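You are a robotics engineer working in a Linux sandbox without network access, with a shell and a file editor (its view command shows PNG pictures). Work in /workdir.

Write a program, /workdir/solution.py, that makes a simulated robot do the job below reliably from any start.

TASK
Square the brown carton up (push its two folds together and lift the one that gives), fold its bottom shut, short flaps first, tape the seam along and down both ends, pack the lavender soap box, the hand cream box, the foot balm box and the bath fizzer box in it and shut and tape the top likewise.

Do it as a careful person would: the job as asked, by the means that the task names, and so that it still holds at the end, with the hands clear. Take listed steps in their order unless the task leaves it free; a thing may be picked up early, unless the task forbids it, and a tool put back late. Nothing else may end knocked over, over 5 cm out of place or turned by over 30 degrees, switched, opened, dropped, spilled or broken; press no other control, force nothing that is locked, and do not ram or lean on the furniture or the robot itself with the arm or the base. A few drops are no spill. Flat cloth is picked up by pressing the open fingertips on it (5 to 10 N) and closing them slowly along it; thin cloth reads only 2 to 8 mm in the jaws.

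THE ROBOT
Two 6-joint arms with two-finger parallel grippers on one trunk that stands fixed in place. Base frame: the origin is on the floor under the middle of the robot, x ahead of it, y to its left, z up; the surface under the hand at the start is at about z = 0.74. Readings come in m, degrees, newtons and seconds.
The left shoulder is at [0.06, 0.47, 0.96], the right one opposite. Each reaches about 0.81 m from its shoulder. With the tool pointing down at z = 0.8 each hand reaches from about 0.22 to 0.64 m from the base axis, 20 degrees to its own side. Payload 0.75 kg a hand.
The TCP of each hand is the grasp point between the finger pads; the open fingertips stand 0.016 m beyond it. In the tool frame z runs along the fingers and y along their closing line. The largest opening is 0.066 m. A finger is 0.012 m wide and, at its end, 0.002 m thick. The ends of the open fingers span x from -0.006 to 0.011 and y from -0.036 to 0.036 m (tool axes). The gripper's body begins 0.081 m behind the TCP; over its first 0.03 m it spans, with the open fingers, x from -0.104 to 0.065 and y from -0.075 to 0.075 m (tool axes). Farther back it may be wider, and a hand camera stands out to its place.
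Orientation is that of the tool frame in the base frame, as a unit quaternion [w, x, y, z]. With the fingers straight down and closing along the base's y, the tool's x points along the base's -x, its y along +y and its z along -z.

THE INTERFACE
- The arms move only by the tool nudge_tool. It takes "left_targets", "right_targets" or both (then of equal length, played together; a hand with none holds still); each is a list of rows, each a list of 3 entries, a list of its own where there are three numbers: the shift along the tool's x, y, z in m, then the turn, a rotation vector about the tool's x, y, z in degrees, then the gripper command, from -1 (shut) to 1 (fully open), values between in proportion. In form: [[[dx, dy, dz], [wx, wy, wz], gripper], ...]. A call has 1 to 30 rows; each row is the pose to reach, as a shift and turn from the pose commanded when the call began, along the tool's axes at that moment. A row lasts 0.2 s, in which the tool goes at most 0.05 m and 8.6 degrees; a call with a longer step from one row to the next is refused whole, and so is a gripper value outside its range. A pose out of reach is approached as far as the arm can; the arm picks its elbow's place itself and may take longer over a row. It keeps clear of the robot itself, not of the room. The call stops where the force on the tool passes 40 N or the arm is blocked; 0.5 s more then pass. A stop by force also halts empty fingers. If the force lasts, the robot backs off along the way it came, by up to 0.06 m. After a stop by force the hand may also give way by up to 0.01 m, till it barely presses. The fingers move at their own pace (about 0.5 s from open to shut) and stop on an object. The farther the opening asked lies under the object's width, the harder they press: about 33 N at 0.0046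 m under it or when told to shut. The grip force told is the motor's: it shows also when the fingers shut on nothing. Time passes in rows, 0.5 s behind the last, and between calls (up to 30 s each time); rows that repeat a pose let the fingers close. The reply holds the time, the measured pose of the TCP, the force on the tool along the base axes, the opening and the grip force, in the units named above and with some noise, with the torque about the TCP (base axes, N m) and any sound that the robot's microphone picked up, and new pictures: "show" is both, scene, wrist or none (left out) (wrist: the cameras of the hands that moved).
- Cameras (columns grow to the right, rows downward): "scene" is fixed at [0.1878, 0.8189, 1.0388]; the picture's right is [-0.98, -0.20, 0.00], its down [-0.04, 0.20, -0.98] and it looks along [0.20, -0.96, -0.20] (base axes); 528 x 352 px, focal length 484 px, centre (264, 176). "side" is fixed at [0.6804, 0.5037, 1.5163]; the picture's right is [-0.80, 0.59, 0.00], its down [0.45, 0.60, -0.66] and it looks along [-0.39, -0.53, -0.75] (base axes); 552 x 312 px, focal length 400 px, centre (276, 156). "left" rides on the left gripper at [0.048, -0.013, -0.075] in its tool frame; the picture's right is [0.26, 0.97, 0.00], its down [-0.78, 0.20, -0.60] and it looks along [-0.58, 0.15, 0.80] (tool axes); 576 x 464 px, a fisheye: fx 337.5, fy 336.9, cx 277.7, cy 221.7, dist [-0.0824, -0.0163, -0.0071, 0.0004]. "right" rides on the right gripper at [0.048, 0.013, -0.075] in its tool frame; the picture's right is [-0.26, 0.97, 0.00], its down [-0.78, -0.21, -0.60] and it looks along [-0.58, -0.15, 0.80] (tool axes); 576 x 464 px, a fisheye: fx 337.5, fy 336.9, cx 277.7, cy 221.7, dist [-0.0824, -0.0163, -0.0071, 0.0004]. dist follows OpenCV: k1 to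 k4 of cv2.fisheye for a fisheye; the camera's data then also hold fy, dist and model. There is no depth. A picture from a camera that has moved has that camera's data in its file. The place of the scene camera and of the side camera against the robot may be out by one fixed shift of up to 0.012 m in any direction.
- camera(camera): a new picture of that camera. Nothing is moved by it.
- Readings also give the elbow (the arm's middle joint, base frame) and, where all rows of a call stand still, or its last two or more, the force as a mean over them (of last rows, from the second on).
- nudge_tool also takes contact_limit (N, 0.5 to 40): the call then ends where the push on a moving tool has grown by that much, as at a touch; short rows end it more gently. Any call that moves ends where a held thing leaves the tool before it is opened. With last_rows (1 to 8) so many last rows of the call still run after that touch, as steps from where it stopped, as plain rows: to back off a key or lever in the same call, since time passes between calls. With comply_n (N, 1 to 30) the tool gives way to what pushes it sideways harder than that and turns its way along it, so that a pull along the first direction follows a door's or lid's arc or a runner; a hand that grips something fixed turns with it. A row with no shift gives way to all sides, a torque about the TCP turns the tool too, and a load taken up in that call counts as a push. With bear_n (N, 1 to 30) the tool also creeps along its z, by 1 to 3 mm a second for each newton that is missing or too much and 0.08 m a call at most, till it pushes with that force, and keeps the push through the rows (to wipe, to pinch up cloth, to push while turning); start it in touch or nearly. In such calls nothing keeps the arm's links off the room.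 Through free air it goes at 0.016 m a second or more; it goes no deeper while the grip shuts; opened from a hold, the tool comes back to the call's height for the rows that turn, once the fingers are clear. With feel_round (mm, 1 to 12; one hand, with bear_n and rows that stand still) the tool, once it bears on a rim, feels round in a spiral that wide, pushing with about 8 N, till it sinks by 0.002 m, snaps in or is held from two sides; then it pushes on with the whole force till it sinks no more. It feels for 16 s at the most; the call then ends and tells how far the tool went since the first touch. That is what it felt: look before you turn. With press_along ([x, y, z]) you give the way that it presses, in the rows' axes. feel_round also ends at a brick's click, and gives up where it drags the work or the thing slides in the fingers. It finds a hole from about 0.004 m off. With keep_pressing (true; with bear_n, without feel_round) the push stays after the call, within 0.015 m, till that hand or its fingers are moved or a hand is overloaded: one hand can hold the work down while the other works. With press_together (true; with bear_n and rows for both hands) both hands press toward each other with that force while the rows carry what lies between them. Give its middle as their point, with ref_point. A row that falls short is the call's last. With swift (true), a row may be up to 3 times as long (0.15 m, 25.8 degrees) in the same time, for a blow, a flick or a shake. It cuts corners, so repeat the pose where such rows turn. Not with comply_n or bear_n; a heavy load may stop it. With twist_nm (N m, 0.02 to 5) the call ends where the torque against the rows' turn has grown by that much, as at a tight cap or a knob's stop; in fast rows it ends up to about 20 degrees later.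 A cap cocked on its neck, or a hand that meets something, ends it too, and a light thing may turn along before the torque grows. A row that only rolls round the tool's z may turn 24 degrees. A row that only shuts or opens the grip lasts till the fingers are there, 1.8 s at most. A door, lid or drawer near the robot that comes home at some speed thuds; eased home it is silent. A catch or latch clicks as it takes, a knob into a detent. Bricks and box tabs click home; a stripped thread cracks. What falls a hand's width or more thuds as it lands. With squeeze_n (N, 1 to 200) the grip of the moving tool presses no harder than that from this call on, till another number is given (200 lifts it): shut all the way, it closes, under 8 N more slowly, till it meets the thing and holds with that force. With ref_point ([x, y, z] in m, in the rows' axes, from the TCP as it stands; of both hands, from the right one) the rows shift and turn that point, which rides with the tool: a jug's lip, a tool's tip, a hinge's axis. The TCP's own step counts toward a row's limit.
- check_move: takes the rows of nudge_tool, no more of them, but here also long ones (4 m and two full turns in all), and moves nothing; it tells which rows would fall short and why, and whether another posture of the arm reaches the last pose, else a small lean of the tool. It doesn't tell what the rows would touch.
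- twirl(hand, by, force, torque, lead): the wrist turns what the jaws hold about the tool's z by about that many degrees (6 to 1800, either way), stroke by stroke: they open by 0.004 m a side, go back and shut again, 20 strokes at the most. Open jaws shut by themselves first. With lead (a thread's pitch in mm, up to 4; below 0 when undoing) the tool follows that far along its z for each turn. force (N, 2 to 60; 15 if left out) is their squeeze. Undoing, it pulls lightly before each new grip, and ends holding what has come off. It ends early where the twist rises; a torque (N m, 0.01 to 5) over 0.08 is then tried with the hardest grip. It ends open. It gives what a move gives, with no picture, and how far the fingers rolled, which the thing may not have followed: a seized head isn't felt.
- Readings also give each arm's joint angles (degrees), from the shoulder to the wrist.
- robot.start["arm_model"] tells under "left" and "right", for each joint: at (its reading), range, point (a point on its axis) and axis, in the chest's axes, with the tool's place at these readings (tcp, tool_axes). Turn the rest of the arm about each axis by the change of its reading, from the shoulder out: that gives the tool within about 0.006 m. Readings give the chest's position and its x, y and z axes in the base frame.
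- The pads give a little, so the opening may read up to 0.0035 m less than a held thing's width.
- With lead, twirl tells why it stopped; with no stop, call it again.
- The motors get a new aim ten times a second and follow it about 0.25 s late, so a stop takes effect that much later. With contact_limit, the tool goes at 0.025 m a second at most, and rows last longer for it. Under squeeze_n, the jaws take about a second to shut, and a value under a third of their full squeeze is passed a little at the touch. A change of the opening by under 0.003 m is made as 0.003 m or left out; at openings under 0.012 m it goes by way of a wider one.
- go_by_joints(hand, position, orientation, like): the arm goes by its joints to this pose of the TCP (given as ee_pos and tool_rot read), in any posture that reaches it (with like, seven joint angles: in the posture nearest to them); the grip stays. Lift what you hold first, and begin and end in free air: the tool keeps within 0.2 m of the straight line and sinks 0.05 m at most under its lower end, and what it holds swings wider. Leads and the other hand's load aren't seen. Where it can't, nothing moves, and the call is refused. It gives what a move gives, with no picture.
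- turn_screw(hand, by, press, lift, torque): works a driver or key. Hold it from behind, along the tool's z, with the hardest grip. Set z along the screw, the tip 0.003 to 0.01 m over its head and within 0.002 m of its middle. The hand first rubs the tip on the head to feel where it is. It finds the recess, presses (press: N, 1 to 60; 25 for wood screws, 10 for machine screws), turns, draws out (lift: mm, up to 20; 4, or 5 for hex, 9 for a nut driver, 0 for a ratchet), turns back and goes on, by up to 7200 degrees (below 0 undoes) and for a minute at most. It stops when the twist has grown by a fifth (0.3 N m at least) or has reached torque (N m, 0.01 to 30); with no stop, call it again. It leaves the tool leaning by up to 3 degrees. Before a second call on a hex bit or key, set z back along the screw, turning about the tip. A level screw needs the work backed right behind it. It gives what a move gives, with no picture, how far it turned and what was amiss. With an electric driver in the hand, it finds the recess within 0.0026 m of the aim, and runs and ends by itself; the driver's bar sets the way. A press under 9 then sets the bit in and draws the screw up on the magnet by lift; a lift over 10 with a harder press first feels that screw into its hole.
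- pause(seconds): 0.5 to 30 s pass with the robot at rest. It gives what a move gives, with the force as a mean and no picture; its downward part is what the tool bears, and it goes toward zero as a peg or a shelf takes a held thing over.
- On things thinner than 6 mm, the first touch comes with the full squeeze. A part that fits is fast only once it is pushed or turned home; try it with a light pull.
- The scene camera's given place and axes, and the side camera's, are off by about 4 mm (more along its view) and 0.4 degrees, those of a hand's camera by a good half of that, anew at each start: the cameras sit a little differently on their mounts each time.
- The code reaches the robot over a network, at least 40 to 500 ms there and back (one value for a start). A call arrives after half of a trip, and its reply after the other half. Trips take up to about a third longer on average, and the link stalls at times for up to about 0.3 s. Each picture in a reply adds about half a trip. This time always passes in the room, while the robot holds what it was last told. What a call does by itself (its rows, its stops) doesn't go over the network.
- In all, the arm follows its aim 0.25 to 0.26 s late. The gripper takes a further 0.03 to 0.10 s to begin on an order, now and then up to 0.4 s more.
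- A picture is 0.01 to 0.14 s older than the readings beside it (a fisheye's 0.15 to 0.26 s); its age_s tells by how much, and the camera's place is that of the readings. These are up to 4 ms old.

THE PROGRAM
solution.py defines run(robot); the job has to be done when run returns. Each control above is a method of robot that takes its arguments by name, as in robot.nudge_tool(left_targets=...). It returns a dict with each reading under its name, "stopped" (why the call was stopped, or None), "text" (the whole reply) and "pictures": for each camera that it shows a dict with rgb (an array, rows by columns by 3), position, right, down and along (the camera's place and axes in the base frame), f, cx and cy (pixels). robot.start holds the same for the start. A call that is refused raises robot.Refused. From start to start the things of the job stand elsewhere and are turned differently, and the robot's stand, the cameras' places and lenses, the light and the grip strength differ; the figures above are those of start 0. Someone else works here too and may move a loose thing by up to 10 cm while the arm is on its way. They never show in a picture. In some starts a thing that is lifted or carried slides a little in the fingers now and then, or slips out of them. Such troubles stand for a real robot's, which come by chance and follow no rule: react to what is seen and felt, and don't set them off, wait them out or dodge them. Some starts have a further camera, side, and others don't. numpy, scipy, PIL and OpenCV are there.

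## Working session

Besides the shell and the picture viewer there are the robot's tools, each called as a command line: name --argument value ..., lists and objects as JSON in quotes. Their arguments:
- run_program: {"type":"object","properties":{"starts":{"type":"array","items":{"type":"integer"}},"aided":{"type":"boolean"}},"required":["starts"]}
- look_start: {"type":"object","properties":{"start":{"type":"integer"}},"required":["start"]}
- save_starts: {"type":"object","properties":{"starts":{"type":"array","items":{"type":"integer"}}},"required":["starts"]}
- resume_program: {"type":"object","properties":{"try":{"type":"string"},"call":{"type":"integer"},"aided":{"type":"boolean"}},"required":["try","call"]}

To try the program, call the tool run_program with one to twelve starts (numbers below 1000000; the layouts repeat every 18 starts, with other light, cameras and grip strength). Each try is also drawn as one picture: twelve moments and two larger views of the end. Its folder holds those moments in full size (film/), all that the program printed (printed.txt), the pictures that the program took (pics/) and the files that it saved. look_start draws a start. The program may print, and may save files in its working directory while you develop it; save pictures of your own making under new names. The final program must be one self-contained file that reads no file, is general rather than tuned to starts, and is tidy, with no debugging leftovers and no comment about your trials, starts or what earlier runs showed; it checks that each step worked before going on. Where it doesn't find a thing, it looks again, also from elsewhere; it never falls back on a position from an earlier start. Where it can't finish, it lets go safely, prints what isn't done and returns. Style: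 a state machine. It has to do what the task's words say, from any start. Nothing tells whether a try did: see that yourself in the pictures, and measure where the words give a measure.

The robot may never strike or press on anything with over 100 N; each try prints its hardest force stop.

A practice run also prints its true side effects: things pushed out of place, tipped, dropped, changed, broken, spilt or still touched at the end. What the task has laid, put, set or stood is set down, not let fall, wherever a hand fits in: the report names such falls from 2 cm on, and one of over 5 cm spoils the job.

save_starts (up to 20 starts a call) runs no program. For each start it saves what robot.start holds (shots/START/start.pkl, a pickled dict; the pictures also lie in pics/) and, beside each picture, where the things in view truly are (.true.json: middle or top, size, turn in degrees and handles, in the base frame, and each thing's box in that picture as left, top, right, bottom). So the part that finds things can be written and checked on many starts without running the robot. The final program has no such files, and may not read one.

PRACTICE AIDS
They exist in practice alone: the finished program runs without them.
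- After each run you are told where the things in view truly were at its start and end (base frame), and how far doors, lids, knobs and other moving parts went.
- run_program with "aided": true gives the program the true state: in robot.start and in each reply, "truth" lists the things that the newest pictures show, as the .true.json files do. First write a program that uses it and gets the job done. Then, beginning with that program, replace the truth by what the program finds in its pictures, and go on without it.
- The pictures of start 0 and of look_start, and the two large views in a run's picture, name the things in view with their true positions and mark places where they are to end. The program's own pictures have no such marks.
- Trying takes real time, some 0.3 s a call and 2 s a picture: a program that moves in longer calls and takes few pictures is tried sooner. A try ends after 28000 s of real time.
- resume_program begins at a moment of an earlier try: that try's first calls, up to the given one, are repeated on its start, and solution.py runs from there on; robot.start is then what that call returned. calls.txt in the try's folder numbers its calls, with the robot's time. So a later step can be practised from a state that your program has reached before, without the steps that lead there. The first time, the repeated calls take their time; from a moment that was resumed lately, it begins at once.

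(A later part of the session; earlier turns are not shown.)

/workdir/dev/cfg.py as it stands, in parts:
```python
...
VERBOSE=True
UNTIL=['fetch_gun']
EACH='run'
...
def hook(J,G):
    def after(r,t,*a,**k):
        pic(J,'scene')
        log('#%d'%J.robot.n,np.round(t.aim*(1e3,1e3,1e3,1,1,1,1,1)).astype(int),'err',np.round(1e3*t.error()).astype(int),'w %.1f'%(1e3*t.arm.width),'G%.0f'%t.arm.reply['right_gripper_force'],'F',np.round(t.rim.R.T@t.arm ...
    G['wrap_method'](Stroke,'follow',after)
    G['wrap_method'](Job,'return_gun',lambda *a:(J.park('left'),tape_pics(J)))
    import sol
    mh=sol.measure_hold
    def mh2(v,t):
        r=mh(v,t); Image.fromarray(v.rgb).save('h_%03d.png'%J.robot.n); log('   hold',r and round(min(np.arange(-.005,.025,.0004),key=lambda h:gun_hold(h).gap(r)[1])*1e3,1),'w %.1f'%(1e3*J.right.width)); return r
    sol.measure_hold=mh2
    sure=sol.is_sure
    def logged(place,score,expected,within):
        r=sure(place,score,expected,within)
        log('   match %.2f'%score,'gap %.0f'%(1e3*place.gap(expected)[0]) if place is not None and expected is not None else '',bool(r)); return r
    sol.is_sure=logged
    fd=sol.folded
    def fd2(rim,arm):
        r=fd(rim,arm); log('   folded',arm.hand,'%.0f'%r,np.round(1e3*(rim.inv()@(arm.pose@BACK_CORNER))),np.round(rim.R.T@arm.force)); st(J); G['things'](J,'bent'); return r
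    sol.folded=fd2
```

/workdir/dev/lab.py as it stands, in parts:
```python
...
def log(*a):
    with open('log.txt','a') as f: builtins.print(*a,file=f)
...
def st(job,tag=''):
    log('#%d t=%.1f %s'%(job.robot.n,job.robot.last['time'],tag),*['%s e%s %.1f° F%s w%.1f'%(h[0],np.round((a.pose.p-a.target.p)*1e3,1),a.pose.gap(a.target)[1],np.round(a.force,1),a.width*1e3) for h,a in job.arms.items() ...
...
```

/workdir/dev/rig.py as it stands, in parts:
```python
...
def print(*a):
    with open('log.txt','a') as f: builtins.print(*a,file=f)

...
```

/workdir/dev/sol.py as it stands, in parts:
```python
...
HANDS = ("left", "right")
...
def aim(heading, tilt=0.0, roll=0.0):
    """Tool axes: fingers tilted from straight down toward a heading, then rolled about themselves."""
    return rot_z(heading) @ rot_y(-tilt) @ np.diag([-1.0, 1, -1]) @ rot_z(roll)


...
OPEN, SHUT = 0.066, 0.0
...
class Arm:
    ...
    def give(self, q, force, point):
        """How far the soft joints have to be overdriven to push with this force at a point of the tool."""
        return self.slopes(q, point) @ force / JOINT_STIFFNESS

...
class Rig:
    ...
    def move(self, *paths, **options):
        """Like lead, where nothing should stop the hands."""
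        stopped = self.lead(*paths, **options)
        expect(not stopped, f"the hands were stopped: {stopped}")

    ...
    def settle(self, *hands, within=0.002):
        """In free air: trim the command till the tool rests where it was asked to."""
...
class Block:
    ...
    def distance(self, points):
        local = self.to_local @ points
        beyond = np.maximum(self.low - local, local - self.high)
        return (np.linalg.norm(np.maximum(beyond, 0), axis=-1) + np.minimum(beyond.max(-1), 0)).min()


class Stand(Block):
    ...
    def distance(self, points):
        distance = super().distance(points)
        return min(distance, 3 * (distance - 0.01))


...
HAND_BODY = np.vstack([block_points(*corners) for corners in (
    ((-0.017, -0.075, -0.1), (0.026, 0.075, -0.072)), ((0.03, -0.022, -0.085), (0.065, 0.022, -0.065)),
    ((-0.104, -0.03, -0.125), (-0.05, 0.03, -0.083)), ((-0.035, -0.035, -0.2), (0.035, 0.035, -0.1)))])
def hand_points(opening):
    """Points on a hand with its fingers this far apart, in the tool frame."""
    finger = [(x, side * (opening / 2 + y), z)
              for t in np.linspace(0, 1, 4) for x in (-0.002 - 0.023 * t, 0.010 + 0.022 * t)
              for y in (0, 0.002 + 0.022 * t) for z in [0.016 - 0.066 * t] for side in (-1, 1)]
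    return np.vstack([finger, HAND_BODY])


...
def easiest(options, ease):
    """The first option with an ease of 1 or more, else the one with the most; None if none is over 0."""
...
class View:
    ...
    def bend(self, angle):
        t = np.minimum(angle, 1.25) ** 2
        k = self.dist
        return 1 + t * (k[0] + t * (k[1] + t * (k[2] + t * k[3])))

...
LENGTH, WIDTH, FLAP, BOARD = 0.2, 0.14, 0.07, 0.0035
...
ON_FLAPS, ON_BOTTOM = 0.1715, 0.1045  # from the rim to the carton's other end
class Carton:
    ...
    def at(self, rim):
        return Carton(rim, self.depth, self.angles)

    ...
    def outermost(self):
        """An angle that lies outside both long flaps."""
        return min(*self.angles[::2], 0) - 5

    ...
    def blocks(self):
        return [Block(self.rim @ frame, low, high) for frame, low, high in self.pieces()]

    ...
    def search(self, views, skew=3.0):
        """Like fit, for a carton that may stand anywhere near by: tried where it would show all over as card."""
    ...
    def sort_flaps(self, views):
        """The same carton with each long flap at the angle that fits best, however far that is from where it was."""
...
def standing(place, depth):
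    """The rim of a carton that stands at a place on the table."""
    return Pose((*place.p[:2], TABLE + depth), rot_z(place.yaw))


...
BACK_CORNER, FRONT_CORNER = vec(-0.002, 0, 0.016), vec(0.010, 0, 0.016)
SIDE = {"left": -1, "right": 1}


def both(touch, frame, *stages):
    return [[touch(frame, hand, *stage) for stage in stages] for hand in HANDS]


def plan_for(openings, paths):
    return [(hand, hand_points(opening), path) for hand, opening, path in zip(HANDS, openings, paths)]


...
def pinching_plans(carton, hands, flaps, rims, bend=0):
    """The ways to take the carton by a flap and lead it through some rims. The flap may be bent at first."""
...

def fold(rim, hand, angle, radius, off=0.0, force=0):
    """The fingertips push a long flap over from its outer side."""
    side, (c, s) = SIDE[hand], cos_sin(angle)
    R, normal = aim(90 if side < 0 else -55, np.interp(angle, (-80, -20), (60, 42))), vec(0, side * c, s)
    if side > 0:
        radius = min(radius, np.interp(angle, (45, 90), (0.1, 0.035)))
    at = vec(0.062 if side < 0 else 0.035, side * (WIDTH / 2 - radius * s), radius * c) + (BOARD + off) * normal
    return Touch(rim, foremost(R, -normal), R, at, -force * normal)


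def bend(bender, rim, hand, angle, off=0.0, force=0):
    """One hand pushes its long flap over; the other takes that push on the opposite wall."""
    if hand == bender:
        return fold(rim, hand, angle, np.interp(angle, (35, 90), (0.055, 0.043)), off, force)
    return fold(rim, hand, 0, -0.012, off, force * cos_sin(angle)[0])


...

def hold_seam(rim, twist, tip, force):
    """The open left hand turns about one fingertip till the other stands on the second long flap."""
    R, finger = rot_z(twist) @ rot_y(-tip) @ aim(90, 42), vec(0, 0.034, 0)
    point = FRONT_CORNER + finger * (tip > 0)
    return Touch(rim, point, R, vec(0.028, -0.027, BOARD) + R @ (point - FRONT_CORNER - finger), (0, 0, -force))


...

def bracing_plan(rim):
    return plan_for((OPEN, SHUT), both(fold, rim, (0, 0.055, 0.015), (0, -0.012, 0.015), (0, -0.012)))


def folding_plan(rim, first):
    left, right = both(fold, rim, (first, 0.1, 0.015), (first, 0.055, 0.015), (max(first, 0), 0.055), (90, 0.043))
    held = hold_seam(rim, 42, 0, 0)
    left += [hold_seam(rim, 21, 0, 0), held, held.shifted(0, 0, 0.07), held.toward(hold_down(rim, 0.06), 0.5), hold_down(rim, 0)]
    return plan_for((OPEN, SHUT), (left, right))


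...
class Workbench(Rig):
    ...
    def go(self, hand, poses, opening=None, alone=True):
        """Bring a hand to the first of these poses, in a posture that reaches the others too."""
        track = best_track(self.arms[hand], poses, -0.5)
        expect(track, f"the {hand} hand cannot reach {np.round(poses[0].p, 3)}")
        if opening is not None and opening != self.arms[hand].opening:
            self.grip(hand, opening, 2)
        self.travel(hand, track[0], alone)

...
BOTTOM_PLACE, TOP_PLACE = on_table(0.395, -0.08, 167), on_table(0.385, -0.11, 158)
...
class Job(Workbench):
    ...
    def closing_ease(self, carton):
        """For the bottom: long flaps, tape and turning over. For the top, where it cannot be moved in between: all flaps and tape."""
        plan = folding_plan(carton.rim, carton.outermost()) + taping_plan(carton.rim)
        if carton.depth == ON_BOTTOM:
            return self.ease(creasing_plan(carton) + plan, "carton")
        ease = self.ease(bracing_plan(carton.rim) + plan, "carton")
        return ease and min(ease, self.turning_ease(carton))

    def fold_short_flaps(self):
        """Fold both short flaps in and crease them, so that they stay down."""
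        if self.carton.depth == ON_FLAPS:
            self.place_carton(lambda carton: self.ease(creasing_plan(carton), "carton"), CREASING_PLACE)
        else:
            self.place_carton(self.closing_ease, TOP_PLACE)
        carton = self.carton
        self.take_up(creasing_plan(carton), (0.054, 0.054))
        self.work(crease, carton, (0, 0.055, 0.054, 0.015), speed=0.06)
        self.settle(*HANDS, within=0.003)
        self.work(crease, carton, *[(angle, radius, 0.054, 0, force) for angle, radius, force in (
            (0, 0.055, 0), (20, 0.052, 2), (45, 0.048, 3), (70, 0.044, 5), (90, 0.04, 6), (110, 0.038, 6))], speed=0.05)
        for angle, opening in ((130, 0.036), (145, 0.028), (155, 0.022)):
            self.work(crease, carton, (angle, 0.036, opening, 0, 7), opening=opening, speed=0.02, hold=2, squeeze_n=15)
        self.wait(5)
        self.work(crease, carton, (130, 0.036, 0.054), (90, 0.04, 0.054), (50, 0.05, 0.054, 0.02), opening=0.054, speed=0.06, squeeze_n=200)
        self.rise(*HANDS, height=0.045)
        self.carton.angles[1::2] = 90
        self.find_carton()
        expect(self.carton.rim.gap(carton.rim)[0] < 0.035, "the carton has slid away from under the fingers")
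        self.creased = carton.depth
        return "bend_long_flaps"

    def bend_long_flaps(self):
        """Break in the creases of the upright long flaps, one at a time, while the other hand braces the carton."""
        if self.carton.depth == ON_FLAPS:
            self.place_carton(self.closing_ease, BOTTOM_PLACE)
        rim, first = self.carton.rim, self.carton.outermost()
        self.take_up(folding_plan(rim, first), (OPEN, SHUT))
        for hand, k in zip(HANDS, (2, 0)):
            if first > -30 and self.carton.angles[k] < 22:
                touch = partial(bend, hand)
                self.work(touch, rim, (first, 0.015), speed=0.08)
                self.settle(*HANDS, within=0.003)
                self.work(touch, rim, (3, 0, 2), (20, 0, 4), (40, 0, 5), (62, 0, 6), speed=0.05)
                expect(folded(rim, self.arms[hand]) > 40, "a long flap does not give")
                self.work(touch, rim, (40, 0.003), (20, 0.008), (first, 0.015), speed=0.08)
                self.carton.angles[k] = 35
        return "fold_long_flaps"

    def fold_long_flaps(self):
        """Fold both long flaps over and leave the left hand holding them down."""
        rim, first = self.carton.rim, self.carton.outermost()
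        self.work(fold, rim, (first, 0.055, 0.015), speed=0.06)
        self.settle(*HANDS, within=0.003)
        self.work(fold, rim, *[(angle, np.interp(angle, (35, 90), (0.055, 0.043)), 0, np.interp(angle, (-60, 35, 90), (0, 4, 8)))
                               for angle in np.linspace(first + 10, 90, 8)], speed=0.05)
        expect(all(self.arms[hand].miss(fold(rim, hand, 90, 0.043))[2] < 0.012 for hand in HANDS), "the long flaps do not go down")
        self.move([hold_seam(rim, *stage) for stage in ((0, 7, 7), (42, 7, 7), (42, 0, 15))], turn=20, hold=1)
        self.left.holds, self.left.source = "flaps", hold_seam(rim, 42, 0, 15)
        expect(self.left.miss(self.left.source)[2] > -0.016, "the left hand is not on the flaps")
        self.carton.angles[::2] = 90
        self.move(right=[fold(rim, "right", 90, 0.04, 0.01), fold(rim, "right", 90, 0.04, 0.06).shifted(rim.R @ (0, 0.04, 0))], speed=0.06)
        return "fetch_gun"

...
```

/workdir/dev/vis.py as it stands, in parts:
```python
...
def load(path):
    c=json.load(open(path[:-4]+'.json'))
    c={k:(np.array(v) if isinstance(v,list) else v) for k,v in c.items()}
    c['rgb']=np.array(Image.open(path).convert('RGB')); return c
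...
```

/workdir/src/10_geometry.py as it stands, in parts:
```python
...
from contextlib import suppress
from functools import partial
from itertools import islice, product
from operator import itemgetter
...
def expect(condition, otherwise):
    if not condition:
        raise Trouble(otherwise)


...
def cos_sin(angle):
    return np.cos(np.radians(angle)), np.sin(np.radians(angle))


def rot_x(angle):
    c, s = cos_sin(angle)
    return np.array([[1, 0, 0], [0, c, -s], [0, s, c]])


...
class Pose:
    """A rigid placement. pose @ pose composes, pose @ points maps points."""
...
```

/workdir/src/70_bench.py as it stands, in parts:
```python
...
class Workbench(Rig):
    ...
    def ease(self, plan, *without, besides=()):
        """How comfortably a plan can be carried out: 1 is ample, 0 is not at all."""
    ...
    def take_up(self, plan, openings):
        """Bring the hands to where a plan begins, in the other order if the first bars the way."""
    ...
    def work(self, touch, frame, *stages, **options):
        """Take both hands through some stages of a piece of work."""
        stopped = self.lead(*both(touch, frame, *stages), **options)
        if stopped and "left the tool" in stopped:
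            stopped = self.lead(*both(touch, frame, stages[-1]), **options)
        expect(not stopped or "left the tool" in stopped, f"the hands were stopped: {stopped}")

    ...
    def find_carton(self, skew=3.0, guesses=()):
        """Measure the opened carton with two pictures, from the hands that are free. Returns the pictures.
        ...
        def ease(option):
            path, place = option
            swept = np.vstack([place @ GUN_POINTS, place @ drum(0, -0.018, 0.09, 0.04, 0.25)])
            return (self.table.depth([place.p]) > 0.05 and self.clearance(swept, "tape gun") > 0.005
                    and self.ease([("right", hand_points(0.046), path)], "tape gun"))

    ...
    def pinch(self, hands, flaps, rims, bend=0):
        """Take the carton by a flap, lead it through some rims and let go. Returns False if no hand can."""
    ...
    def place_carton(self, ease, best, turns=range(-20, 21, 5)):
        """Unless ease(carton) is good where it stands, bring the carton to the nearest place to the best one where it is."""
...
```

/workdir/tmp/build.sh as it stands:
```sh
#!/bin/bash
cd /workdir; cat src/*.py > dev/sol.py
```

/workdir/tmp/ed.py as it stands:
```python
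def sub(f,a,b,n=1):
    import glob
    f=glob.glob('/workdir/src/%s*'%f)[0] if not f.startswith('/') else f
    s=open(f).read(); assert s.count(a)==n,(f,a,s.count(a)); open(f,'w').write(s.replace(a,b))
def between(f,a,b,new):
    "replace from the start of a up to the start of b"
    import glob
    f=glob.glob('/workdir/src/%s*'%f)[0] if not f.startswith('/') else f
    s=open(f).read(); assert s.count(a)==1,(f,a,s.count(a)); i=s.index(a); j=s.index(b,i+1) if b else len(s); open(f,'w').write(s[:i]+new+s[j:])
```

```bash
cd /workdir/tmp && cat > e1.py <<'E'
from ed import *
between('80_', '''        self.creased = carton.depth
''', '''        self.work(fold, rim, (first, 0.055, 0.015), speed=0.06)''', '''        self.creased = carton.depth
        return "bend_long_flaps"

    def bend_long_flaps(self):
        """Break in the creases of upright long flaps one at a time; pushed together, only the weaker would give."""
        if self.carton.depth == ON_FLAPS:
            self.place_carton(self.closing_ease, BOTTOM_PLACE)
        carton, first = self.carton, self.carton.outermost()
        upright = [hand for hand in HANDS[::-1] if carton.angles[LONG_FLAP[hand]] < 16]
        if first < -35 or not upright:
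            return "fold_long_flaps"
        self.take_up(folding_plan(carton.rim, first), (OPEN, SHUT))
        for hand in upright:
            touch = partial(bend, hand)
            self.work(touch, carton, (first, 0.015), speed=0.08)
            self.settle(*HANDS, within=0.003)
            self.work(touch, carton, (3, 0, 2), (20, 0, 6), (40, 0, 7), (62, 0, 7), speed=0.05)
            self.work(touch, carton, (45, 0.003), (20, 0.01), (first, 0.02), speed=0.06)
            carton.angles[LONG_FLAP[hand]] = 35
        self.work(fold, carton.rim, (first, 0.1, 0.02))
        views = self.find_carton()
        self.carton = self.carton.sort_flaps(views)
        return "bend_long_flaps"

    def fold_long_flaps(self):
        """Fold both long flaps over and leave the left hand holding them down."""
        rim, first = self.carton.rim, self.carton.outermost()
        self.take_up(folding_plan(rim, first), (OPEN, SHUT))
''')
between('61_', '''def bend(bender''', '''def hold_seam(''', '''def bend(bender, carton, hand, angle, off=0.0, force=0):
    """One hand pushes its long flap over and the other takes that push: the left low on its flap, the right on the wall."""
    if hand == bender:
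        return fold(carton.rim, hand, angle, np.interp(angle, (35, 90), (0.057, 0.043)), off, force)
    spot = (max(carton.angles[LONG_FLAP[hand]], 0) + force, 0.035) if hand == "left" else (0, -0.01)
    return fold(carton.rim, hand, *spot, off, force * cos_sin(angle)[0])


''')
sub('61_', '''SIDE = {"left": -1, "right": 1}
''', '''SIDE, LONG_FLAP = {"left": -1, "right": 1}, {"left": 2, "right": 0}
''')
sub('61_', '''    return plan_for((OPEN, SHUT), both(fold, rim, (0, 0.055, 0.015), (0, -0.012, 0.015), (0, -0.012)))''', '''    return [("right", hand_points(SHUT), [fold(rim, "right", 0, radius, 0.02) for radius in (0.055, -0.01)])]''')
E
python3 e1.py; cd ..; bash tmp/build.sh; python3 - <<'E'
s=open('/workdir/dev/cfg.py').read()
s=s[:s.index("    fd=sol.folded")]+'''    def worked(r,job,touch,frame,*stages,**k):
        if isinstance(touch,partial) and stages[-1][0]>50: st(J); G['things'](J,'bent')
    G['wrap_method'](Workbench,'work',worked)
'''
open('/workdir/dev/cfg.py','w').write(s)
E
grep -n "def place_carton" -A24 src/70_bench.py
```

```text
427:    def place_carton(self, ease, best, turns=range(-20, 21, 5)):
428-        """Unless ease(carton) is good where it stands, bring the carton to the nearest place to the best one where it is."""
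429-        def worth(rim):
430-            value = ease(self.carton.at(rim))
431-            return value > 0 and min(value, self.carton_room(rim))
432-
433-        self.carton = self.carton.facing(best.yaw)
434-        if worth(self.carton.rim) > 0.6:
435-            return
436-        places = [moved(best, x, y, yaw) for x in np.arange(-0.09, 0.1, 0.01) for y in np.arange(-0.1, 0.1, 0.0125) for yaw in turns]
437-        goal = easiest((standing(place, self.carton.depth) for place in by_distance(places, best)), worth)
438-        expect(goal, "there is no place on the table for the next step")
439-        for _ in range(4):
440-            if worth(self.carton.rim) > 0.8 * worth(goal) or not self.carry_carton(goal):
441-                break
442-            self.find_carton()
443-            self.carton = self.carton.facing(best.yaw)
444-            if worth(self.carton.rim) > 0.3 * worth(goal):
445-                break
446-        expect(worth(self.carton.rim) > 0, "the carton could not be brought to its place")
```

resume_program --try "107_start50" --call 273 --aided true

```text
start 50: the program ran to its end; ended at 1790 s after 592 calls; force stops 0; side effects: none; picture: runs/109_start50/film.png
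truly, at the start (base frame, m): brown carton middle [0.365, -0.209, 0.742], turned -107.0 degrees; lavender soap box middle [0.522, 0.079, 0.759], turned 95.0 degrees; brown carton inside top [0.323, -0.196, 0.813], turned -107.0 degrees; hand cream box middle [0.437, 0.078, 0.761], turned 95.0 degrees; foot balm box middle [0.516, 0.217, 0.758], turned 95.0 degrees; bath fizzer box middle [0.431, 0.218, 0.769], turned 95.0 degrees; brown carton back top flap middle [0.408, -0.368, 0.751], turned to 0.0 degrees (shut 90.0, open 0.0); brown carton front top flap middle [0.448, -0.233, 0.742], turned to 0.0 degrees (shut 90.0, open 0.0); brown carton left top flap middle [0.453, -0.203, 0.748], turned to 0.0 degrees (shut 90.0, open 0.0); brown carton back wall middle [0.325, -0.343, 0.751], turned to 178.0 degrees (shut 90.0, open 0.0); grey gift tray middle [0.477, 0.144, 0.746], turned 95.0 degrees; brown carton left wall middle [0.374, -0.18, 0.748], turned to 2.0 degrees (shut 90.0, open 0.0); brown carton back bottom flap middle [0.243, -0.318, 0.751], turned to 0.0 degrees (shut 90.0, open 0.0); brown carton left bottom flap middle [0.295, -0.156, 0.748], turned to 0.0 degrees (shut 90.0, open 0.0); brown carton front bottom flap middle [0.283, -0.184, 0.742], turned to 0.0 degrees (shut 90.0, open 0.0); carton leaflet middle [0.693, -0.373, 0.873], turned -106.0 degrees
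truly, at the end (base frame, m): brown carton middle [0.406, -0.166, 0.861], turned -11.0 degrees; lavender soap box middle [0.522, 0.096, 0.759], turned 97.0 degrees; brown carton inside top [0.42, -0.096, 0.906], turned -11.0 degrees; hand cream box middle [0.436, 0.093, 0.761], turned 97.0 degrees; foot balm box middle [0.51, 0.234, 0.758], turned 97.0 degrees; bath fizzer box middle [0.425, 0.232, 0.769], turned 97.0 degrees; brown carton front bottom flap middle [0.41, -0.147, 0.942], turned to 34.4 degrees (shut 90.0, open 0.0); tape gun middle [0.355, -0.647, 0.769], turned -5.0 degrees; brown carton left bottom flap middle [0.357, -0.086, 0.907], turned to 91.6 degrees (shut 90.0, open 0.0); brown carton front top flap middle [0.407, -0.164, 0.775], turned to 4.2 degrees (shut 90.0, open 0.0); brown carton right bottom flap middle [0.489, -0.107, 0.901], turned to 101.7 degrees (shut 90.0, open 0.0); brown carton left wall middle [0.323, -0.078, 0.861], turned to 87.3 degrees (shut 90.0, open 0.0); grey gift tray middle [0.474, 0.16, 0.746], turned 97.0 degrees; brown carton right wall middle [0.523, -0.115, 0.861], turned to 87.3 degrees (shut 90.0, open 0.0)
truly, parts that move: brown carton back top flap turns from 90 (shut) to 0 (open) degrees: 0 at the start, 0 to 2.3 on the way, 0.8 at the end; brown carton front top flap turns from 90 (shut) to 0 (open) degrees: 0 at the start, -1.4 to 15.4 on the way, 4.2 at the end; brown carton left top flap turns from 90 (shut) to 0 (open) degrees: 0 at the start, 0 to 0 on the way, 0 at the end; brown carton back wall turns from 90 (shut) to 0 (open) degrees: 178 at the start, 92.7 to 178 on the way, 92.7 at the end; brown carton left wall turns from 90 (shut) to 0 (open) degrees: 2 at the start, 2 to 87.3 on the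 way, 87.3 at the end; brown carton back bottom flap turns from 90 (shut) to 0 (open) degrees: 0 at the start, -1.1 to 10.5 on the way, 1.4 at the end; brown carton left bottom flap turns from 90 (shut) to 0 (open) degrees: 0 at the start, 0 to 104.6 on the way, 91.6 at the end; brown carton front bottom flap turns from 90 (shut) to 0 (open) degrees: 0 at the start, 0 to 68.1 on the way, 34.4 at the end
```

```bash
cd /workdir; d=$(ls -d runs/* | tail -1); echo $d; tr -s ' ' < $d/log.txt | cut -c1-200 | head -40
```

```text
runs/109_start50
resumed bend_long_flaps 273
>> bend long flaps
 fit#289 [ 0.417 -0.132 0.911] yaw 166.6 skew 2.4 [ 3. 113. -1. 94.] share 0.70 n 312 moved [ 2. -2.]
#296 t=640.6 l e[14. 8.9 -6.3] 2.2° F[-2.2 8.2 1.4] w65.9 r e[ 7.4 -9.7 -1.5] 1.6° F[-5.6 -8.2 4. ] w0.0
 box#299 [ 0.415 -0.131 0.861] yaw -13.2 up [-0.002 0.002 -1. ] rms 1.4 bbf=7 btf=2 bw=92 fbf=68 ftf=0 lbf=91 ltf=0 lw=87 rbf=102 rw=87
 est centre [ 0.417 -0.132 0.861] yaw 166.6 skew 2.4 [ 3. 113. -1. 94.]
#304 t=652.1 l e[55. 34. -0.5] 4.9° F[-1.1 21.4 8.2] w65.9 r e[ 6.8 -19.3 -9.7] 2.4° F[ -6. -14.5 1.8] w0.0
 box#307 [ 0.417 -0.136 0.868] yaw -11.0 up [-0.005 -0.185 -0.983] rms 1.4 bbf=1 btf=1 bw=92 fbf=34 ftf=14 lbf=91 ltf=0 lw=87 rbf=102 rw=87
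 est centre [ 0.417 -0.132 0.861] yaw 166.6 skew 2.4 [ 35. 113. -1. 94.]
 fit#316 [ 0.421 -0.092 0.911] yaw 170.0 skew 4.8 [ 36. 113. 56. 94.] share 0.61 n 282 moved [ 4. 40.]
 cpu 15.6
 box#319 [ 0.422 -0.092 0.861] yaw -12.9 up [ 0.003 -0.002 -1. ] rms 1.4 bbf=1 btf=1 bw=92 fbf=34 ftf=1 lbf=91 lw=87 rbf=102 rtf=0 rw=87
 est centre [ 0.422 -0.089 0.861] yaw 168.0 skew 2.6 [ 35. 113. 2. 94.]
SNAP bend_long_flaps call 320 t 674.3
>> bend long flaps
 fit#337 [ 0.415 -0.13 0.911] yaw 166.9 skew 2.9 [ 36. 113. 1. 94.] share 0.68 n 357 moved [-0. 0.]
#344 t=731.5 l e[52.9 33.4 -2.5] 5.1° F[-1.6 22.8 6.7] w65.9 r e[ 5.2 -20.6 -11.6] 2.6° F[ -8.7 -16.6 1. ] w0.0
 box#347 [ 0.42 -0.137 0.868] yaw -10.4 up [ 0. -0.155 -0.988] rms 1.3 bbf=1 btf=1 bw=92 fbf=34 lbf=91 ltf=0 lw=87 rbf=102 rtf=0 rw=87
 est centre [ 0.415 -0.13 0.861] yaw 166.9 skew 2.9 [ 36. 113. 1. 94.]
 fit#356 [ 0.416 -0.1 0.911] yaw 172.0 skew 2.5 [ 33. 113. 5. 95.] share 0.64 n 363 moved [ 1. 29.]
 cpu 15.9
 box#359 [ 0.417 -0.103 0.861] yaw -8.5 up [ 0.002 -0.002 -1. ] rms 1.6 bbf=1 btf=1 bw=92 fbf=34 ftf=1 lbf=91 lw=87 rbf=102 rtf=0 rw=87
 est centre [ 0.416 -0.107 0.861] yaw 172.8 skew 4.6 [ 37. 113. -1. 94.]
SNAP bend_long_flaps call 360 t 753.0
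>> bend long flaps
 fit#375 [ 0.414 -0.13 0.911] yaw 167.0 skew 2.6 [ 35. 113. -1. 94.] share 0.86 n 311 moved [-1. 0.]
#385 t=822.1 l e[54.7 33.7 -2.3] 5.2° F[ 2.5 16.2 7.9] w65.9 r e[ 7.9 -20.6 -9.9] 2.5° F[ -5.5 -14.9 0.7] w0.0
 box#388 [ 0.418 -0.136 0.868] yaw -10.3 up [-0.004 -0.16 -0.987] rms 1.4 bbf=1 btf=1 bw=92 fbf=34 ftf=12 lbf=91 ltf=0 lw=87 rbf=102 rw=87
 est centre [ 0.414 -0.13 0.861] yaw 167.0 skew 2.6 [ 35. 113. -1. 94.]
 fit#397 [ 0.416 -0.093 0.911] yaw 171.1 skew 2.4 [ 35. 113. 10. 94.] share 0.55 n 235 moved [ 2. 36.]
 fit#403 [ 0.415 -0.099 0.911] yaw 171.7 skew 3.8 [ 36. 113. 35. 98.] share 0.64 n 437 moved [ 1. 31.]
 cpu 22.0
 box#406 [ 0.416 -0.096 0.861] yaw -9.2 up [ 0.002 -0.002 -1. ] rms 1.4 bbf=1 btf=1 bw=92 fbf=34 ftf=1 lbf=91 lw=87 rbf=102 rtf=0 rw=87
 est centre [ 0.415 -0.099 0.861] yaw 171.6 skew 3.9 [ 36. 113. -0. 106.]
SNAP bend_long_flaps call 407 t 856.9
>> bend long flaps
 fit#426 [ 0.415 -0.125 0.911] yaw 166.7 skew 1.8 [ 36. 113. 3. 95.] share 0.70 n 421 moved [-0. 5.]
#432 t=918.8 l e[52.9 33.8 -3.5] 5.3° F[-0.7 20.4 6.7] w65.9 r e[ 6.5 -20.4 -11.1] 2.7° F[ -4.6 -15.4 2.5] w0.0
 box#435 [ 0.421 -0.132 0.868] yaw -10.6 up [-0.005 -0.146 -0.989] rms 1.4 bbf=1 btf=1 bw=92 fbf=34 ftf=11 lbf=91 ltf=0 lw=87 rbf=102 rw=87
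 est centre [ 0.415 -0.125 0.861] yaw 166.7 skew 1.8 [ 36. 113. 3. 95.]
```

```bash
cd /workdir && sed -n 385,426p src/70_bench.py; grep -n "HAND_BODY\b" -A6 src/25_space.py | head -40; grep -n "def easiest" -A14 src/*.py | cut -d- -f3-; grep -n "def best_track" -B8 -A22 src/25_space.py
```

```text
        arm = self.arms[hand]
        self.park(OTHER[hand])
        self.go(hand, path, OPEN)
        self.settle(hand, within=0.003)
        self.move(**{hand: path[1]}, speed=0.05)
        self.settle(hand, within=0.003)
        self.grip(hand, SHUT)
        expect(arm.width > 0.0005, "the fingers missed the flap")
        self.move(**{hand: path[2:-1]}, speed=0.07, turn=22, hold=1)
        self.grip(hand, OPEN, 3)
        self.move(**{hand: arm.target @ Pose((0, 0, -0.036))}, speed=0.06)
        self.carton = self.carton.at(standing(rims[-1], self.carton.depth))
        return True

    def squeeze(self, rims):
        """Take the carton between the hands, lead it through some rims and let go. Returns False if they cannot."""
        plan = carrying_plan(self.carton, rims)
        if min(self.carton.angles[::2]) < -20 or not self.ease(plan, "carton"):
            return False
        self.take_up(plan, (SHUT, OPEN))
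        self.settle(*HANDS)
        for part, speed in ((slice(1, 3), 0.03), (slice(3, -1), 0.06), (slice(-1, None), 0.05)):
            self.move(*[poses[part] for _, _, poses in plan], speed=speed, turn=20, hold=1)
        self.carton = self.carton.at(rims[-1])
        return True

    def carton_room(self, rim):
        """How well the carton would stand there: 1 is well on the table and clear of everything."""
        carton = self.carton.at(rim)
        return min((self.table.depth([rim.p]) - 0.04) / 0.015, self.clearance(carton.points(), "carton") / 0.015)

    def carry_carton(self, goal):
        """Take the carton to a place, or as far toward it as one grip reaches. Returns False if it cannot be taken."""
        carton, loaded = self.carton, len(self.boxes) < len(BOXES)
        way = slide_way(carton.rim, goal, lambda rim: self.clearance(carton.at(rim).points(), "carton"))
        upright = [k for k in range(4) if abs(carton.angles[k]) < 30]
        for count in (10, 8, 6, 4, 2) if way else ():
            lifted = [rim.shifted(0, 0, 0.002 if loaded else 0.008) for rim in [carton.rim] + way[:count]]
            if self.pinch(HANDS, upright, [carton.rim] + lifted + [way[count - 1].shifted(0, 0, -0.001)]):
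                return True
        return bool(way) and max(self.carton.angles) > 45 and any(self.squeeze([carton.rim] + way[:count]) for count in (10, 6, 3))

38:HAND_BODY = np.vstack([block_points(*corners) for corners in (
39-    ((-0.017, -0.075, -0.1), (0.026, 0.075, -0.072)), ((0.03, -0.022, -0.085), (0.065, 0.022, -0.065)),
40-    ((-0.104, -0.03, -0.125), (-0.05, 0.03, -0.083)), ((-0.035, -0.035, -0.2), (0.035, 0.035, -0.1)))])
41-
42-
43-def hand_points(opening):
44-    """Points on a hand with its fingers this far apart, in the tool frame."""
--
48:    return np.vstack([finger, HAND_BODY])
49-
50-
51-def limb_points(arm, q):
52-    """Points on the middle line of the upper arm and the forearm."""
53-    elbow, wrist, _ = links(arm.hand, q)
54-    t = np.linspace(0, 1, 8)[:, None]
src/25_space.py:149:def easiest(options, ease):
    """The first option with an ease of 1 or more, else the one with the most; None if none is over 0."""
    best, most = None, 0
    for option in options:
        value = ease(option)
        if value >= 1:
            return option
        if value > most:
            best, most = option, value
    return best


def slide_way(start, goal, room):
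    """Places through which a thing can be slid from start to goal with room all round; None if there are none."""
    least = min(0.012, room(start) - 0.004, room(goal) - 0.004)
120-def comfort(track):
121-    """How well postures keep off the joints' stops, a stretched elbow and a straight or whirling wrist: under 0 is too near."""
122-    if any(q is None or q[4] * track[0][4] < 0 for q in track):
123-        return -1.0
124-    whirl = np.abs(np.diff(track, axis=0)).max(initial=0)
125-    return min((80 - whirl) / 20, *(min((joint_margin(q) - 6) / 6, (q[2] - STRETCHED_ELBOW - 8) / 16, (abs(q[4]) - 9) / 8) for q in track))
126-
127-
128:def best_track(arm, poses, least=0.0):
129-    """The joint angles through a row of poses in the better of the wrist's two postures; None if neither will do."""
130-    q, tracks = arm.solve(poses[0]), []
131-    if q is None:
132-        return None
133-    for near in sorted((q, np.r_[q[:3], wrap(q[3] + 180), -q[4], wrap(q[5] + 180)]), key=lambda q: abs(q[3])):
134-        track = []
135-        for pose in poses:
136-            near = arm.solve(pose, near)
137-            if near is None:
138-                return None
139-            track.append(near)
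140-        if comfort(track) >= least:
141-            tracks.append(track)
142-    return max(tracks, key=lambda track: min(comfort(track), 1) - np.abs(track)[:, 3].max() / 90, default=None)
143-
144-
145-def by_distance(places, origin):
146-    return sorted(places, key=lambda place: np.linalg.norm(place.p - origin.p) + 0.002 * abs(wrap(place.yaw - origin.yaw)))
147-
148-
149-def easiest(options, ease):
150-    """The first option with an ease of 1 or more, else the one with the most; None if none is over 0."""
```

```bash
cd /workdir && sed -n 376,385p src/70_bench.py; cat > tmp/a57.py <<'E'
import sys,glob,pickle; sys.dont_write_bytecode=True; sys.path.insert(0,'/workdir/dev')
from lab import *
import re
for d in sorted(glob.glob('/workdir/runs/107_*')):
  for lab in ('bend_long_flaps','fold_long_flaps'):
    t=re.search(r'SNAP %s call \d+ t ([\d.]+)'%lab,open(d+'/log.txt').read()).group(1)
    for f in glob.glob('/workdir/snaps/%s_*'%t):
        j,label,*_=pickle.load(open(f,'rb'))
        if label!=lab: continue
        c=j.carton; out=[]
        for k in (0,2):
            ok=[]
            for lean,roll,hand in product((0,15,-15,-30,30,-42,42),(180,0),HANDS):
                path=[c.rim@c.pinch(k,lean,roll,b) for b in (0,20,45,22)]; back=Pose((0,0,-.036))
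                e=j.ease([(hand,hand_points(OPEN),[path[0]@back]+path+[path[-1]@back])],'carton')
                gap=min(b.distance(path[2]@HAND_BODY) for b in c.blocks())
                if e>0: ok.append('%s%d/%d:%.1f(%d)'%(hand[0],lean,roll,e,1e3*gap))
            out.append(' '.join(ok[:5]))
        print(d[-2:],c.rim.p[:2],round(c.rim.yaw),' | '.join(out))
E
python3 tmp/a57.py
```

```text
                return self.shift_tray(goal)
        raise Trouble("neither hand can slide the tray")

    def pinch(self, hands, flaps, rims, bend=0):
        """Take the carton by a flap, lead it through some rims and let go. Returns False if no hand can."""
        plan = easiest(pinching_plans(self.carton, hands, flaps, rims, bend), lambda plan: self.ease(plan, "carton"))
        if not plan:
            return False
        hand, _, path = plan[0]
        arm = self.arms[hand]
37 [ 0.381 -0.101] 106 l-30/180:0.8(0) r30/180:1.0(0) r30/0:1.0(0) l-42/180:1.0(0) l-42/0:0.3(0) | r-15/180:0.7(0) r-15/0:0.7(0) r-30/180:0.6(0) r-30/0:0.6(0) r-42/180:1.0(0)
37 [ 0.396 -0.084] 167 r-30/180:1.0(0) r-30/0:1.0(0) r-42/180:1.0(0) r-42/0:1.0(0) | r30/180:0.8(0) r30/0:0.8(0) r42/180:1.0(0) r42/0:1.0(0)
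41 [ 0.387 -0.105] 107 r15/180:0.1(-1) r15/0:0.1(0) l-30/180:0.4(1) r30/180:1.0(-1) r30/0:1.0(1) | r0/180:0.7(1) r-15/180:0.4(-1) r-15/0:0.4(-1) r-30/180:0.2(1) r-30/0:0.2(-1)
41 [ 0.395 -0.082] 168 r-30/180:1.0(-1) r-30/0:1.0(1) r-42/180:1.0(0) r-42/0:1.0(-1) | r30/180:0.6(0) r30/0:0.6(-1) r42/180:1.0(-1) r42/0:1.0(0)
44 [ 0.399 -0.089] 105 r30/180:1.0(0) r30/0:1.0(0) l-42/180:1.0(0) l-42/0:1.0(0) r42/180:1.0(0) | r-15/180:0.9(-1) r-15/0:0.9(0) r-30/180:0.0(0) r-30/0:0.0(0) r-42/180:1.0(0)
44 [ 0.396 -0.083] 167 r-30/180:0.7(0) r-30/0:0.7(0) r-42/180:1.0(0) r-42/0:1.0(-1) | r30/180:1.0(0) r30/0:1.0(0) r42/180:1.0(-1) r42/0:1.0(0)
45 [ 0.388 -0.108] 106 r30/180:1.0(-1) r30/0:1.0(-1) l-42/180:1.0(-1) l-42/0:1.0(0) r42/180:1.0(0) | r0/180:0.4(0) r-15/180:0.8(0) r-15/0:0.7(0) r-42/180:0.8(-1) r-42/0:0.8(0)
45 [ 0.4   -0.082] 168 r-30/180:0.1(-1) r-30/0:0.1(-1) r-42/180:1.0(-1) r-42/0:1.0(0) | r30/180:0.7(-1) r30/0:0.7(-1) r42/180:1.0(-1) r42/0:0.7(0)
47 [ 0.385 -0.103] 108 r15/180:0.3(0) r15/0:0.3(0) r30/180:1.0(-1) r30/0:1.0(1) l-42/180:1.0(0) | r0/180:0.8(1) r-15/180:0.5(-1) r-15/0:0.5(-1) r-30/180:0.2(1) r-30/0:0.2(-1)
47 [ 0.394 -0.082] 166 r-30/180:1.0(0) r-30/0:1.0(0) r-42/180:1.0(0) r-42/0:1.0(0) | r30/180:1.0(0) r30/0:1.0(0) r42/180:1.0(0) r42/0:1.0(0)
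48 [ 0.385 -0.096] 107 l-30/180:0.2(1) r30/180:1.0(-1) r30/0:1.0(1) l-42/180:1.0(-1) l-42/0:0.4(0) | r0/180:0.5(0) r-15/180:0.6(-1) r-15/0:0.6(-1) r-30/180:0.1(1) r-30/0:0.1(-1)
48 [ 0.395 -0.081] 167 r-30/180:1.0(0) r-30/0:1.0(0) r-42/180:1.0(0) r-42/0:1.0(-1) | r15/180:0.3(0) r15/0:0.3(-1) r30/180:0.8(0) r30/0:0.8(0) r42/180:1.0(-1)
49 [ 0.385 -0.102] 106 r15/180:0.2(0) r15/0:0.2(0) l-30/180:0.0(0) r30/180:1.0(0) r30/0:1.0(0) | r0/180:0.3(1) r-15/180:0.7(-1) r-15/0:0.7(-1) r-30/180:0.1(0) r-30/0:0.1(0)
49 [ 0.397 -0.084] 167 r-30/180:0.9(0) r-30/0:0.9(0) r-42/180:1.0(0) r-42/0:1.0(-1) | r30/180:0.9(0) r30/0:0.9(0) r42/180:1.0(-1) r42/0:1.0(0)
50 [ 0.384 -0.109] 107 r15/180:0.2(0) r15/0:0.2(0) r30/180:1.0(0) r30/0:1.0(0) l-42/180:1.0(0) | r0/180:0.6(1) r0/0:0.3(1) r-15/180:0.6(0) r-15/0:0.6(0) r-30/180:0.4(0)
50 [ 0.416 -0.131] 166 r-30/180:1.0(1) r-30/0:1.0(-1) r-42/180:1.0(0) r-42/0:1.0(-1) | r15/180:1.0(-1) r15/0:1.0(0) r30/180:0.2(-1) r30/0:0.2(1) r42/180:1.0(0)
51 [ 0.381 -0.095] 106 r15/180:1.0(0) r15/0:1.0(-1) l-30/180:0.4(-1) r30/180:1.0(0) r30/0:1.0(-1) | r-15/180:1.0(-1) r-15/0:1.0(0) r-30/180:0.1(-1) r-30/0:0.1(0) r-42/180:0.6(0)
51 [ 0.407 -0.082] 167 r-30/180:0.8(0) r-30/0:0.8(0) r-42/180:1.0(0) r-42/0:1.0(0) | r30/180:0.9(0) r30/0:0.9(0) r42/180:1.0(0) r42/0:1.0(0)
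52 [ 0.385 -0.103] 107 r15/180:0.1(0) r15/0:0.1(-1) l-30/180:0.1(0) r30/180:1.0(0) r30/0:1.0(0) | r-15/180:0.8(-1) r-15/0:0.8(0) r-30/180:0.3(0) r-30/0:0.3(0) r-42/180:1.0(0)
52 [ 0.398 -0.083] 168 r-30/180:0.8(0) r-30/0:0.8(0) r-42/180:1.0(0) r-42/0:1.0(-1) | r30/180:0.9(0) r30/0:0.9(0) r42/180:1.0(-1) r42/0:1.0(0)
```

```bash
cd /workdir && sed -i 's/product((0,15,-15,-30,30,-42,42),(180,0),HANDS)/product((42,-42,54,-54),(180,0),HANDS)/; s/path=\[c.rim@c.pinch(k,lean,roll,b) for b in (0,20,45,22)\]/path=[c.rim@c.pinch(k,lean,roll,b).shifted(c.hinge(k).R@(-.07*np.sign(lean),0,0)) for b in (0,20,50,25)]/' tmp/a57.py && python3 tmp/a57.py | head -12
```

```text
37 [ 0.381 -0.101] 106 r42/180:1.0(3) r42/0:1.0(7) l-42/180:1.0(7) l-42/0:1.0(3) r54/180:1.0(15) | r-42/180:0.9(8) r-42/0:0.9(3) r-54/180:1.0(16) r-54/0:1.0(15)
37 [ 0.396 -0.084] 167 r-42/180:1.0(8) r-42/0:1.0(3) l-54/180:0.7(12) r-54/180:1.0(12) l-54/0:0.7(15) | r42/180:0.9(2) r42/0:0.9(8) l54/180:1.0(15) r54/180:1.0(15) l54/0:1.0(16)
41 [ 0.387 -0.105] 107 r42/180:1.0(4) r42/0:1.0(8) l-42/180:1.0(8) l-42/0:0.4(4) r54/180:1.0(15) | l42/0:0.2(1) r-42/180:0.5(1) r-42/0:0.5(4) r-54/180:1.0(4) r-54/0:1.0(9)
41 [ 0.395 -0.082] 168 r-42/180:1.0(8) r-42/0:1.0(2) l-54/180:0.4(17) r-54/180:1.0(17) l-54/0:0.4(15) | r42/180:0.8(2) r42/0:0.8(8) l54/180:1.0(15) r54/180:1.0(15) l54/0:1.0(11)
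44 [ 0.399 -0.089] 105 r42/180:1.0(3) r42/0:1.0(8) l-42/180:1.0(8) l-42/0:1.0(3) r54/180:1.0(15) | r-42/180:0.5(6) r-42/0:0.5(3) r-54/180:1.0(10) r-54/0:1.0(15)
44 [ 0.396 -0.083] 167 r-42/180:1.0(2) r-42/0:1.0(4) l-54/180:0.4(5) r-54/180:1.0(5) l-54/0:0.4(11) | r42/180:1.0(4) r42/0:1.0(8) l54/180:1.0(15) r54/180:1.0(15) l54/0:1.0(15)
45 [ 0.388 -0.108] 106 r42/180:1.0(5) r42/0:1.0(0) l-42/180:1.0(0) l-42/0:1.0(5) r54/180:1.0(6) | r-42/180:0.4(0) r-42/0:0.4(5) r-54/180:1.0(8) r-54/0:1.0(6)
45 [ 0.4   -0.082] 168 r-42/180:0.8(0) r-42/0:0.8(4) l-54/180:0.4(7) r-54/180:1.0(7) l-54/0:0.4(5) | r42/180:0.8(5) r42/0:0.8(3) l54/180:1.0(8) r54/180:1.0(8) l54/0:1.0(10)
47 [ 0.385 -0.103] 108 r42/180:1.0(4) r42/0:1.0(8) l-42/180:1.0(8) l-42/0:0.8(4) r54/180:1.0(15) | l42/0:0.0(2) r-42/180:0.6(2) r-42/0:0.6(4) r-54/180:1.0(7) r-54/0:1.0(11)
47 [ 0.394 -0.082] 166 r-42/180:1.0(7) r-42/0:1.0(3) l-54/180:0.5(11) r-54/180:1.0(11) l-54/0:0.5(15) | r42/180:1.0(3) r42/0:1.0(8) l54/180:1.0(15) r54/180:1.0(15) l54/0:1.0(15)
48 [ 0.385 -0.096] 107 r42/180:1.0(4) r42/0:1.0(6) l-42/180:1.0(6) l-42/0:1.0(4) r54/180:1.0(13) | r-42/180:0.5(1) r-42/0:0.5(4) r-54/180:1.0(7) r-54/0:1.0(9)
48 [ 0.395 -0.081] 167 r-42/180:1.0(7) r-42/0:1.0(4) l-54/180:0.5(12) r-54/180:1.0(12) l-54/0:0.5(14) | r42/180:0.9(3) r42/0:0.9(6) l54/180:1.0(14) r54/180:1.0(14) l54/0:1.0(11)
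```

```bash
cd /workdir/tmp && cat > e1.py <<'E'
from ed import *
between('80_', '''    def bend_long_flaps(self):''', '''        self.work(fold, rim, (first, 0.055, 0.015), speed=0.06)''', '''    def bend_long_flaps(self):
        """Break in the creases of upright long flaps one at a time; pushed against each other, only the weaker would give."""
        if self.carton.depth == ON_FLAPS:
            self.place_carton(self.closing_ease, BOTTOM_PLACE)
        bent = False
        for k in (0, 2):
            if abs(self.carton.angles[k]) < 12 and self.lead_flap(bending_plans(self.carton, k)):
                self.carton.angles[k], bent = 25, True
        if bent:
            views = self.find_carton()
            self.carton = self.carton.sort_flaps(views)
            expect(min(self.carton.angles[::2]) > 10, "a long flap springs back upright")
        return "fold_long_flaps"

    def fold_long_flaps(self):
        """Fold both long flaps over and leave the left hand holding them down."""
        if self.carton.depth == ON_FLAPS:
            self.place_carton(self.closing_ease, BOTTOM_PLACE)
        rim, first = self.carton.rim, self.carton.outermost()
        self.take_up(folding_plan(rim, first), (OPEN, SHUT))
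''')
between('61_', '''def bend(bender''', '''def hold_seam(''', '')
between('61_', '''def bracing_plan(rim''', '''def folding_plan(''', '')
sub('61_', '''SIDE, LONG_FLAP = {"left": -1, "right": 1}, {"left": 2, "right": 0}
''','''SIDE = {"left": -1, "right": 1}
''')
sub('80_', 'bracing_plan(carton.rim) + plan', 'plan')
sub('10_', 'from functools import partial\n', '')
sub('61_', '''def fold(rim, hand''', '''def bending_plans(carton, k):
    """The ways to bend a long flap over by a corner, where the hand clears the other one."""
    back, hinge = Pose((0, 0, -0.06)), carton.rim @ carton.hinge(k)
    for hand, end, roll in product(HANDS[::-1], (1, -1), (180, 0)):
        grasp = Pose((0.07 * end, BOARD / 2, FLAP - 0.016), aim(0, -54 * end, roll))
        path = [hinge @ Pose(R=rot_x(bend)) @ grasp for bend in (0, 13, 26, 39, 50, 37, 24)]
        yield [(hand, hand_points(OPEN), [path[0] @ back] + path + [path[-1] @ back])]


def fold(rim, hand''')
between('70_', '''    def pinch(self, hands''', '''        if not plan:
            return False
        hand, _, path = plan[0]''', '''    def lead_flap(self, plans):
        """Pinch a flap, follow the easiest of some plans and let go. Returns False if none will do."""
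        plan = easiest(plans, lambda plan: self.ease(plan, "carton"))
''')
sub('70_', '''        self.move(**{hand: arm.target @ Pose((0, 0, -0.036))}, speed=0.06)
        self.carton = self.carton.at(standing(rims[-1], self.carton.depth))
        return True
''', '''        self.move(**{hand: path[-1]}, speed=0.06)
        return True

    def pinch(self, hands, flaps, rims, bend=0):
        """Take the carton by a flap, lead it through some rims and let go. Returns False if no hand can."""
        if not self.lead_flap(pinching_plans(self.carton, hands, flaps, rims, bend)):
            return False
        self.carton = self.carton.at(standing(rims[-1], self.carton.depth))
        return True
''')
E
python3 e1.py; cd ..; bash tmp/build.sh; python3 - <<'E'
s=open('/workdir/dev/cfg.py').read()
s=s[:s.index("    def worked(")]
s=s.replace("UNTIL=['fetch_gun']","UNTIL=['fetch_gun','draw_back']")
open('/workdir/dev/cfg.py','w').write(s)
E
python3 -c "
import sys; sys.dont_write_bytecode=True; sys.path.insert(0,'dev'); import sol"
```

```text
(no output)
```

resume_program --try "107_start50" --call 273 --aided true

```text
start 50: the program ran to its end; ended at 719 s after 60 calls; force stops 0; side effects: care tray was pushed out of place; care carton back bottom is still touched; care carton front bottom is still touched; picture: runs/110_start50/film.png
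truly, at the start (base frame, m): brown carton middle [0.365, -0.209, 0.742], turned -107.0 degrees; lavender soap box middle [0.522, 0.079, 0.759], turned 95.0 degrees; brown carton inside top [0.323, -0.196, 0.813], turned -107.0 degrees; hand cream box middle [0.437, 0.078, 0.761], turned 95.0 degrees; foot balm box middle [0.516, 0.217, 0.758], turned 95.0 degrees; bath fizzer box middle [0.431, 0.218, 0.769], turned 95.0 degrees; brown carton back top flap middle [0.408, -0.368, 0.751], turned to 0.0 degrees (shut 90.0, open 0.0); brown carton front top flap middle [0.448, -0.233, 0.742], turned to 0.0 degrees (shut 90.0, open 0.0); brown carton left top flap middle [0.453, -0.203, 0.748], turned to 0.0 degrees (shut 90.0, open 0.0); brown carton back wall middle [0.325, -0.343, 0.751], turned to 178.0 degrees (shut 90.0, open 0.0); grey gift tray middle [0.477, 0.144, 0.746], turned 95.0 degrees; brown carton left wall middle [0.374, -0.18, 0.748], turned to 2.0 degrees (shut 90.0, open 0.0); brown carton back bottom flap middle [0.243, -0.318, 0.751], turned to 0.0 degrees (shut 90.0, open 0.0); brown carton left bottom flap middle [0.295, -0.156, 0.748], turned to 0.0 degrees (shut 90.0, open 0.0); brown carton front bottom flap middle [0.283, -0.184, 0.742], turned to 0.0 degrees (shut 90.0, open 0.0); carton leaflet middle [0.693, -0.373, 0.873], turned -106.0 degrees
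truly, at the end (base frame, m): brown carton middle [0.398, -0.208, 0.861], turned -13.0 degrees; lavender soap box middle [0.49, 0.158, 0.759], turned 96.0 degrees; brown carton inside top [0.414, -0.138, 0.906], turned -13.0 degrees; hand cream box middle [0.405, 0.155, 0.761], turned 96.0 degrees; foot balm box middle [0.48, 0.296, 0.758], turned 96.0 degrees; bath fizzer box middle [0.395, 0.295, 0.769], turned 96.0 degrees; brown carton left bottom flap middle [0.353, -0.125, 0.906], turned to 93.0 degrees (shut 90.0, open 0.0); brown carton back bottom flap middle [0.429, -0.104, 0.912], turned to 90.7 degrees (shut 90.0, open 0.0); brown carton front bottom flap middle [0.406, -0.173, 0.912], turned to 90.4 degrees (shut 90.0, open 0.0); brown carton left wall middle [0.318, -0.115, 0.861], turned to 87.2 degrees (shut 90.0, open 0.0); brown carton back wall middle [0.437, -0.07, 0.861], turned to 92.7 degrees (shut 90.0, open 0.0); brown carton right bottom flap middle [0.483, -0.153, 0.901], turned to 102.4 degrees (shut 90.0, open 0.0); brown carton left top flap middle [0.318, -0.115, 0.779], turned to 0.0 degrees (shut 90.0, open 0.0); brown carton right wall middle [0.517, -0.162, 0.861], turned to 87.2 degrees (shut 90.0, open 0.0); brown carton back top flap middle [0.438, -0.069, 0.775], turned to -1.6 degrees (shut 90.0, open 0.0); brown carton front top flap middle [0.398, -0.206, 0.775], turned to 3.2 degrees (shut 90.0, open 0.0)
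truly, parts that move: brown carton back top flap turns from 90 (shut) to 0 (open) degrees: 0 at the start, -1.6 to 2.2 on the way, -1.6 at the end; brown carton front top flap turns from 90 (shut) to 0 (open) degrees: 0 at the start, -1.7 to 3.2 on the way, 3.2 at the end; brown carton left top flap turns from 90 (shut) to 0 (open) degrees: 0 at the start, 0 to 0 on the way, 0 at the end; brown carton back wall turns from 90 (shut) to 0 (open) degrees: 178 at the start, 92.7 to 178 on the way, 92.7 at the end; brown carton left wall turns from 90 (shut) to 0 (open) degrees: 2 at the start, 2 to 87.2 on the way, 87.2 at the end; brown carton back bottom flap turns from 90 (shut) to 0 (open) degrees: 0 at the start, -0.8 to 90.7 on the way, 90.7 at the end; brown carton left bottom flap turns from 90 (shut) to 0 (open) degrees: 0 at the start, 0 to 104.6 on the way, 93 at the end; brown carton front bottom flap turns from 90 (shut) to 0 (open) degrees: 0 at the start, 0 to 90.4 on the way, 90.4 at the end
```

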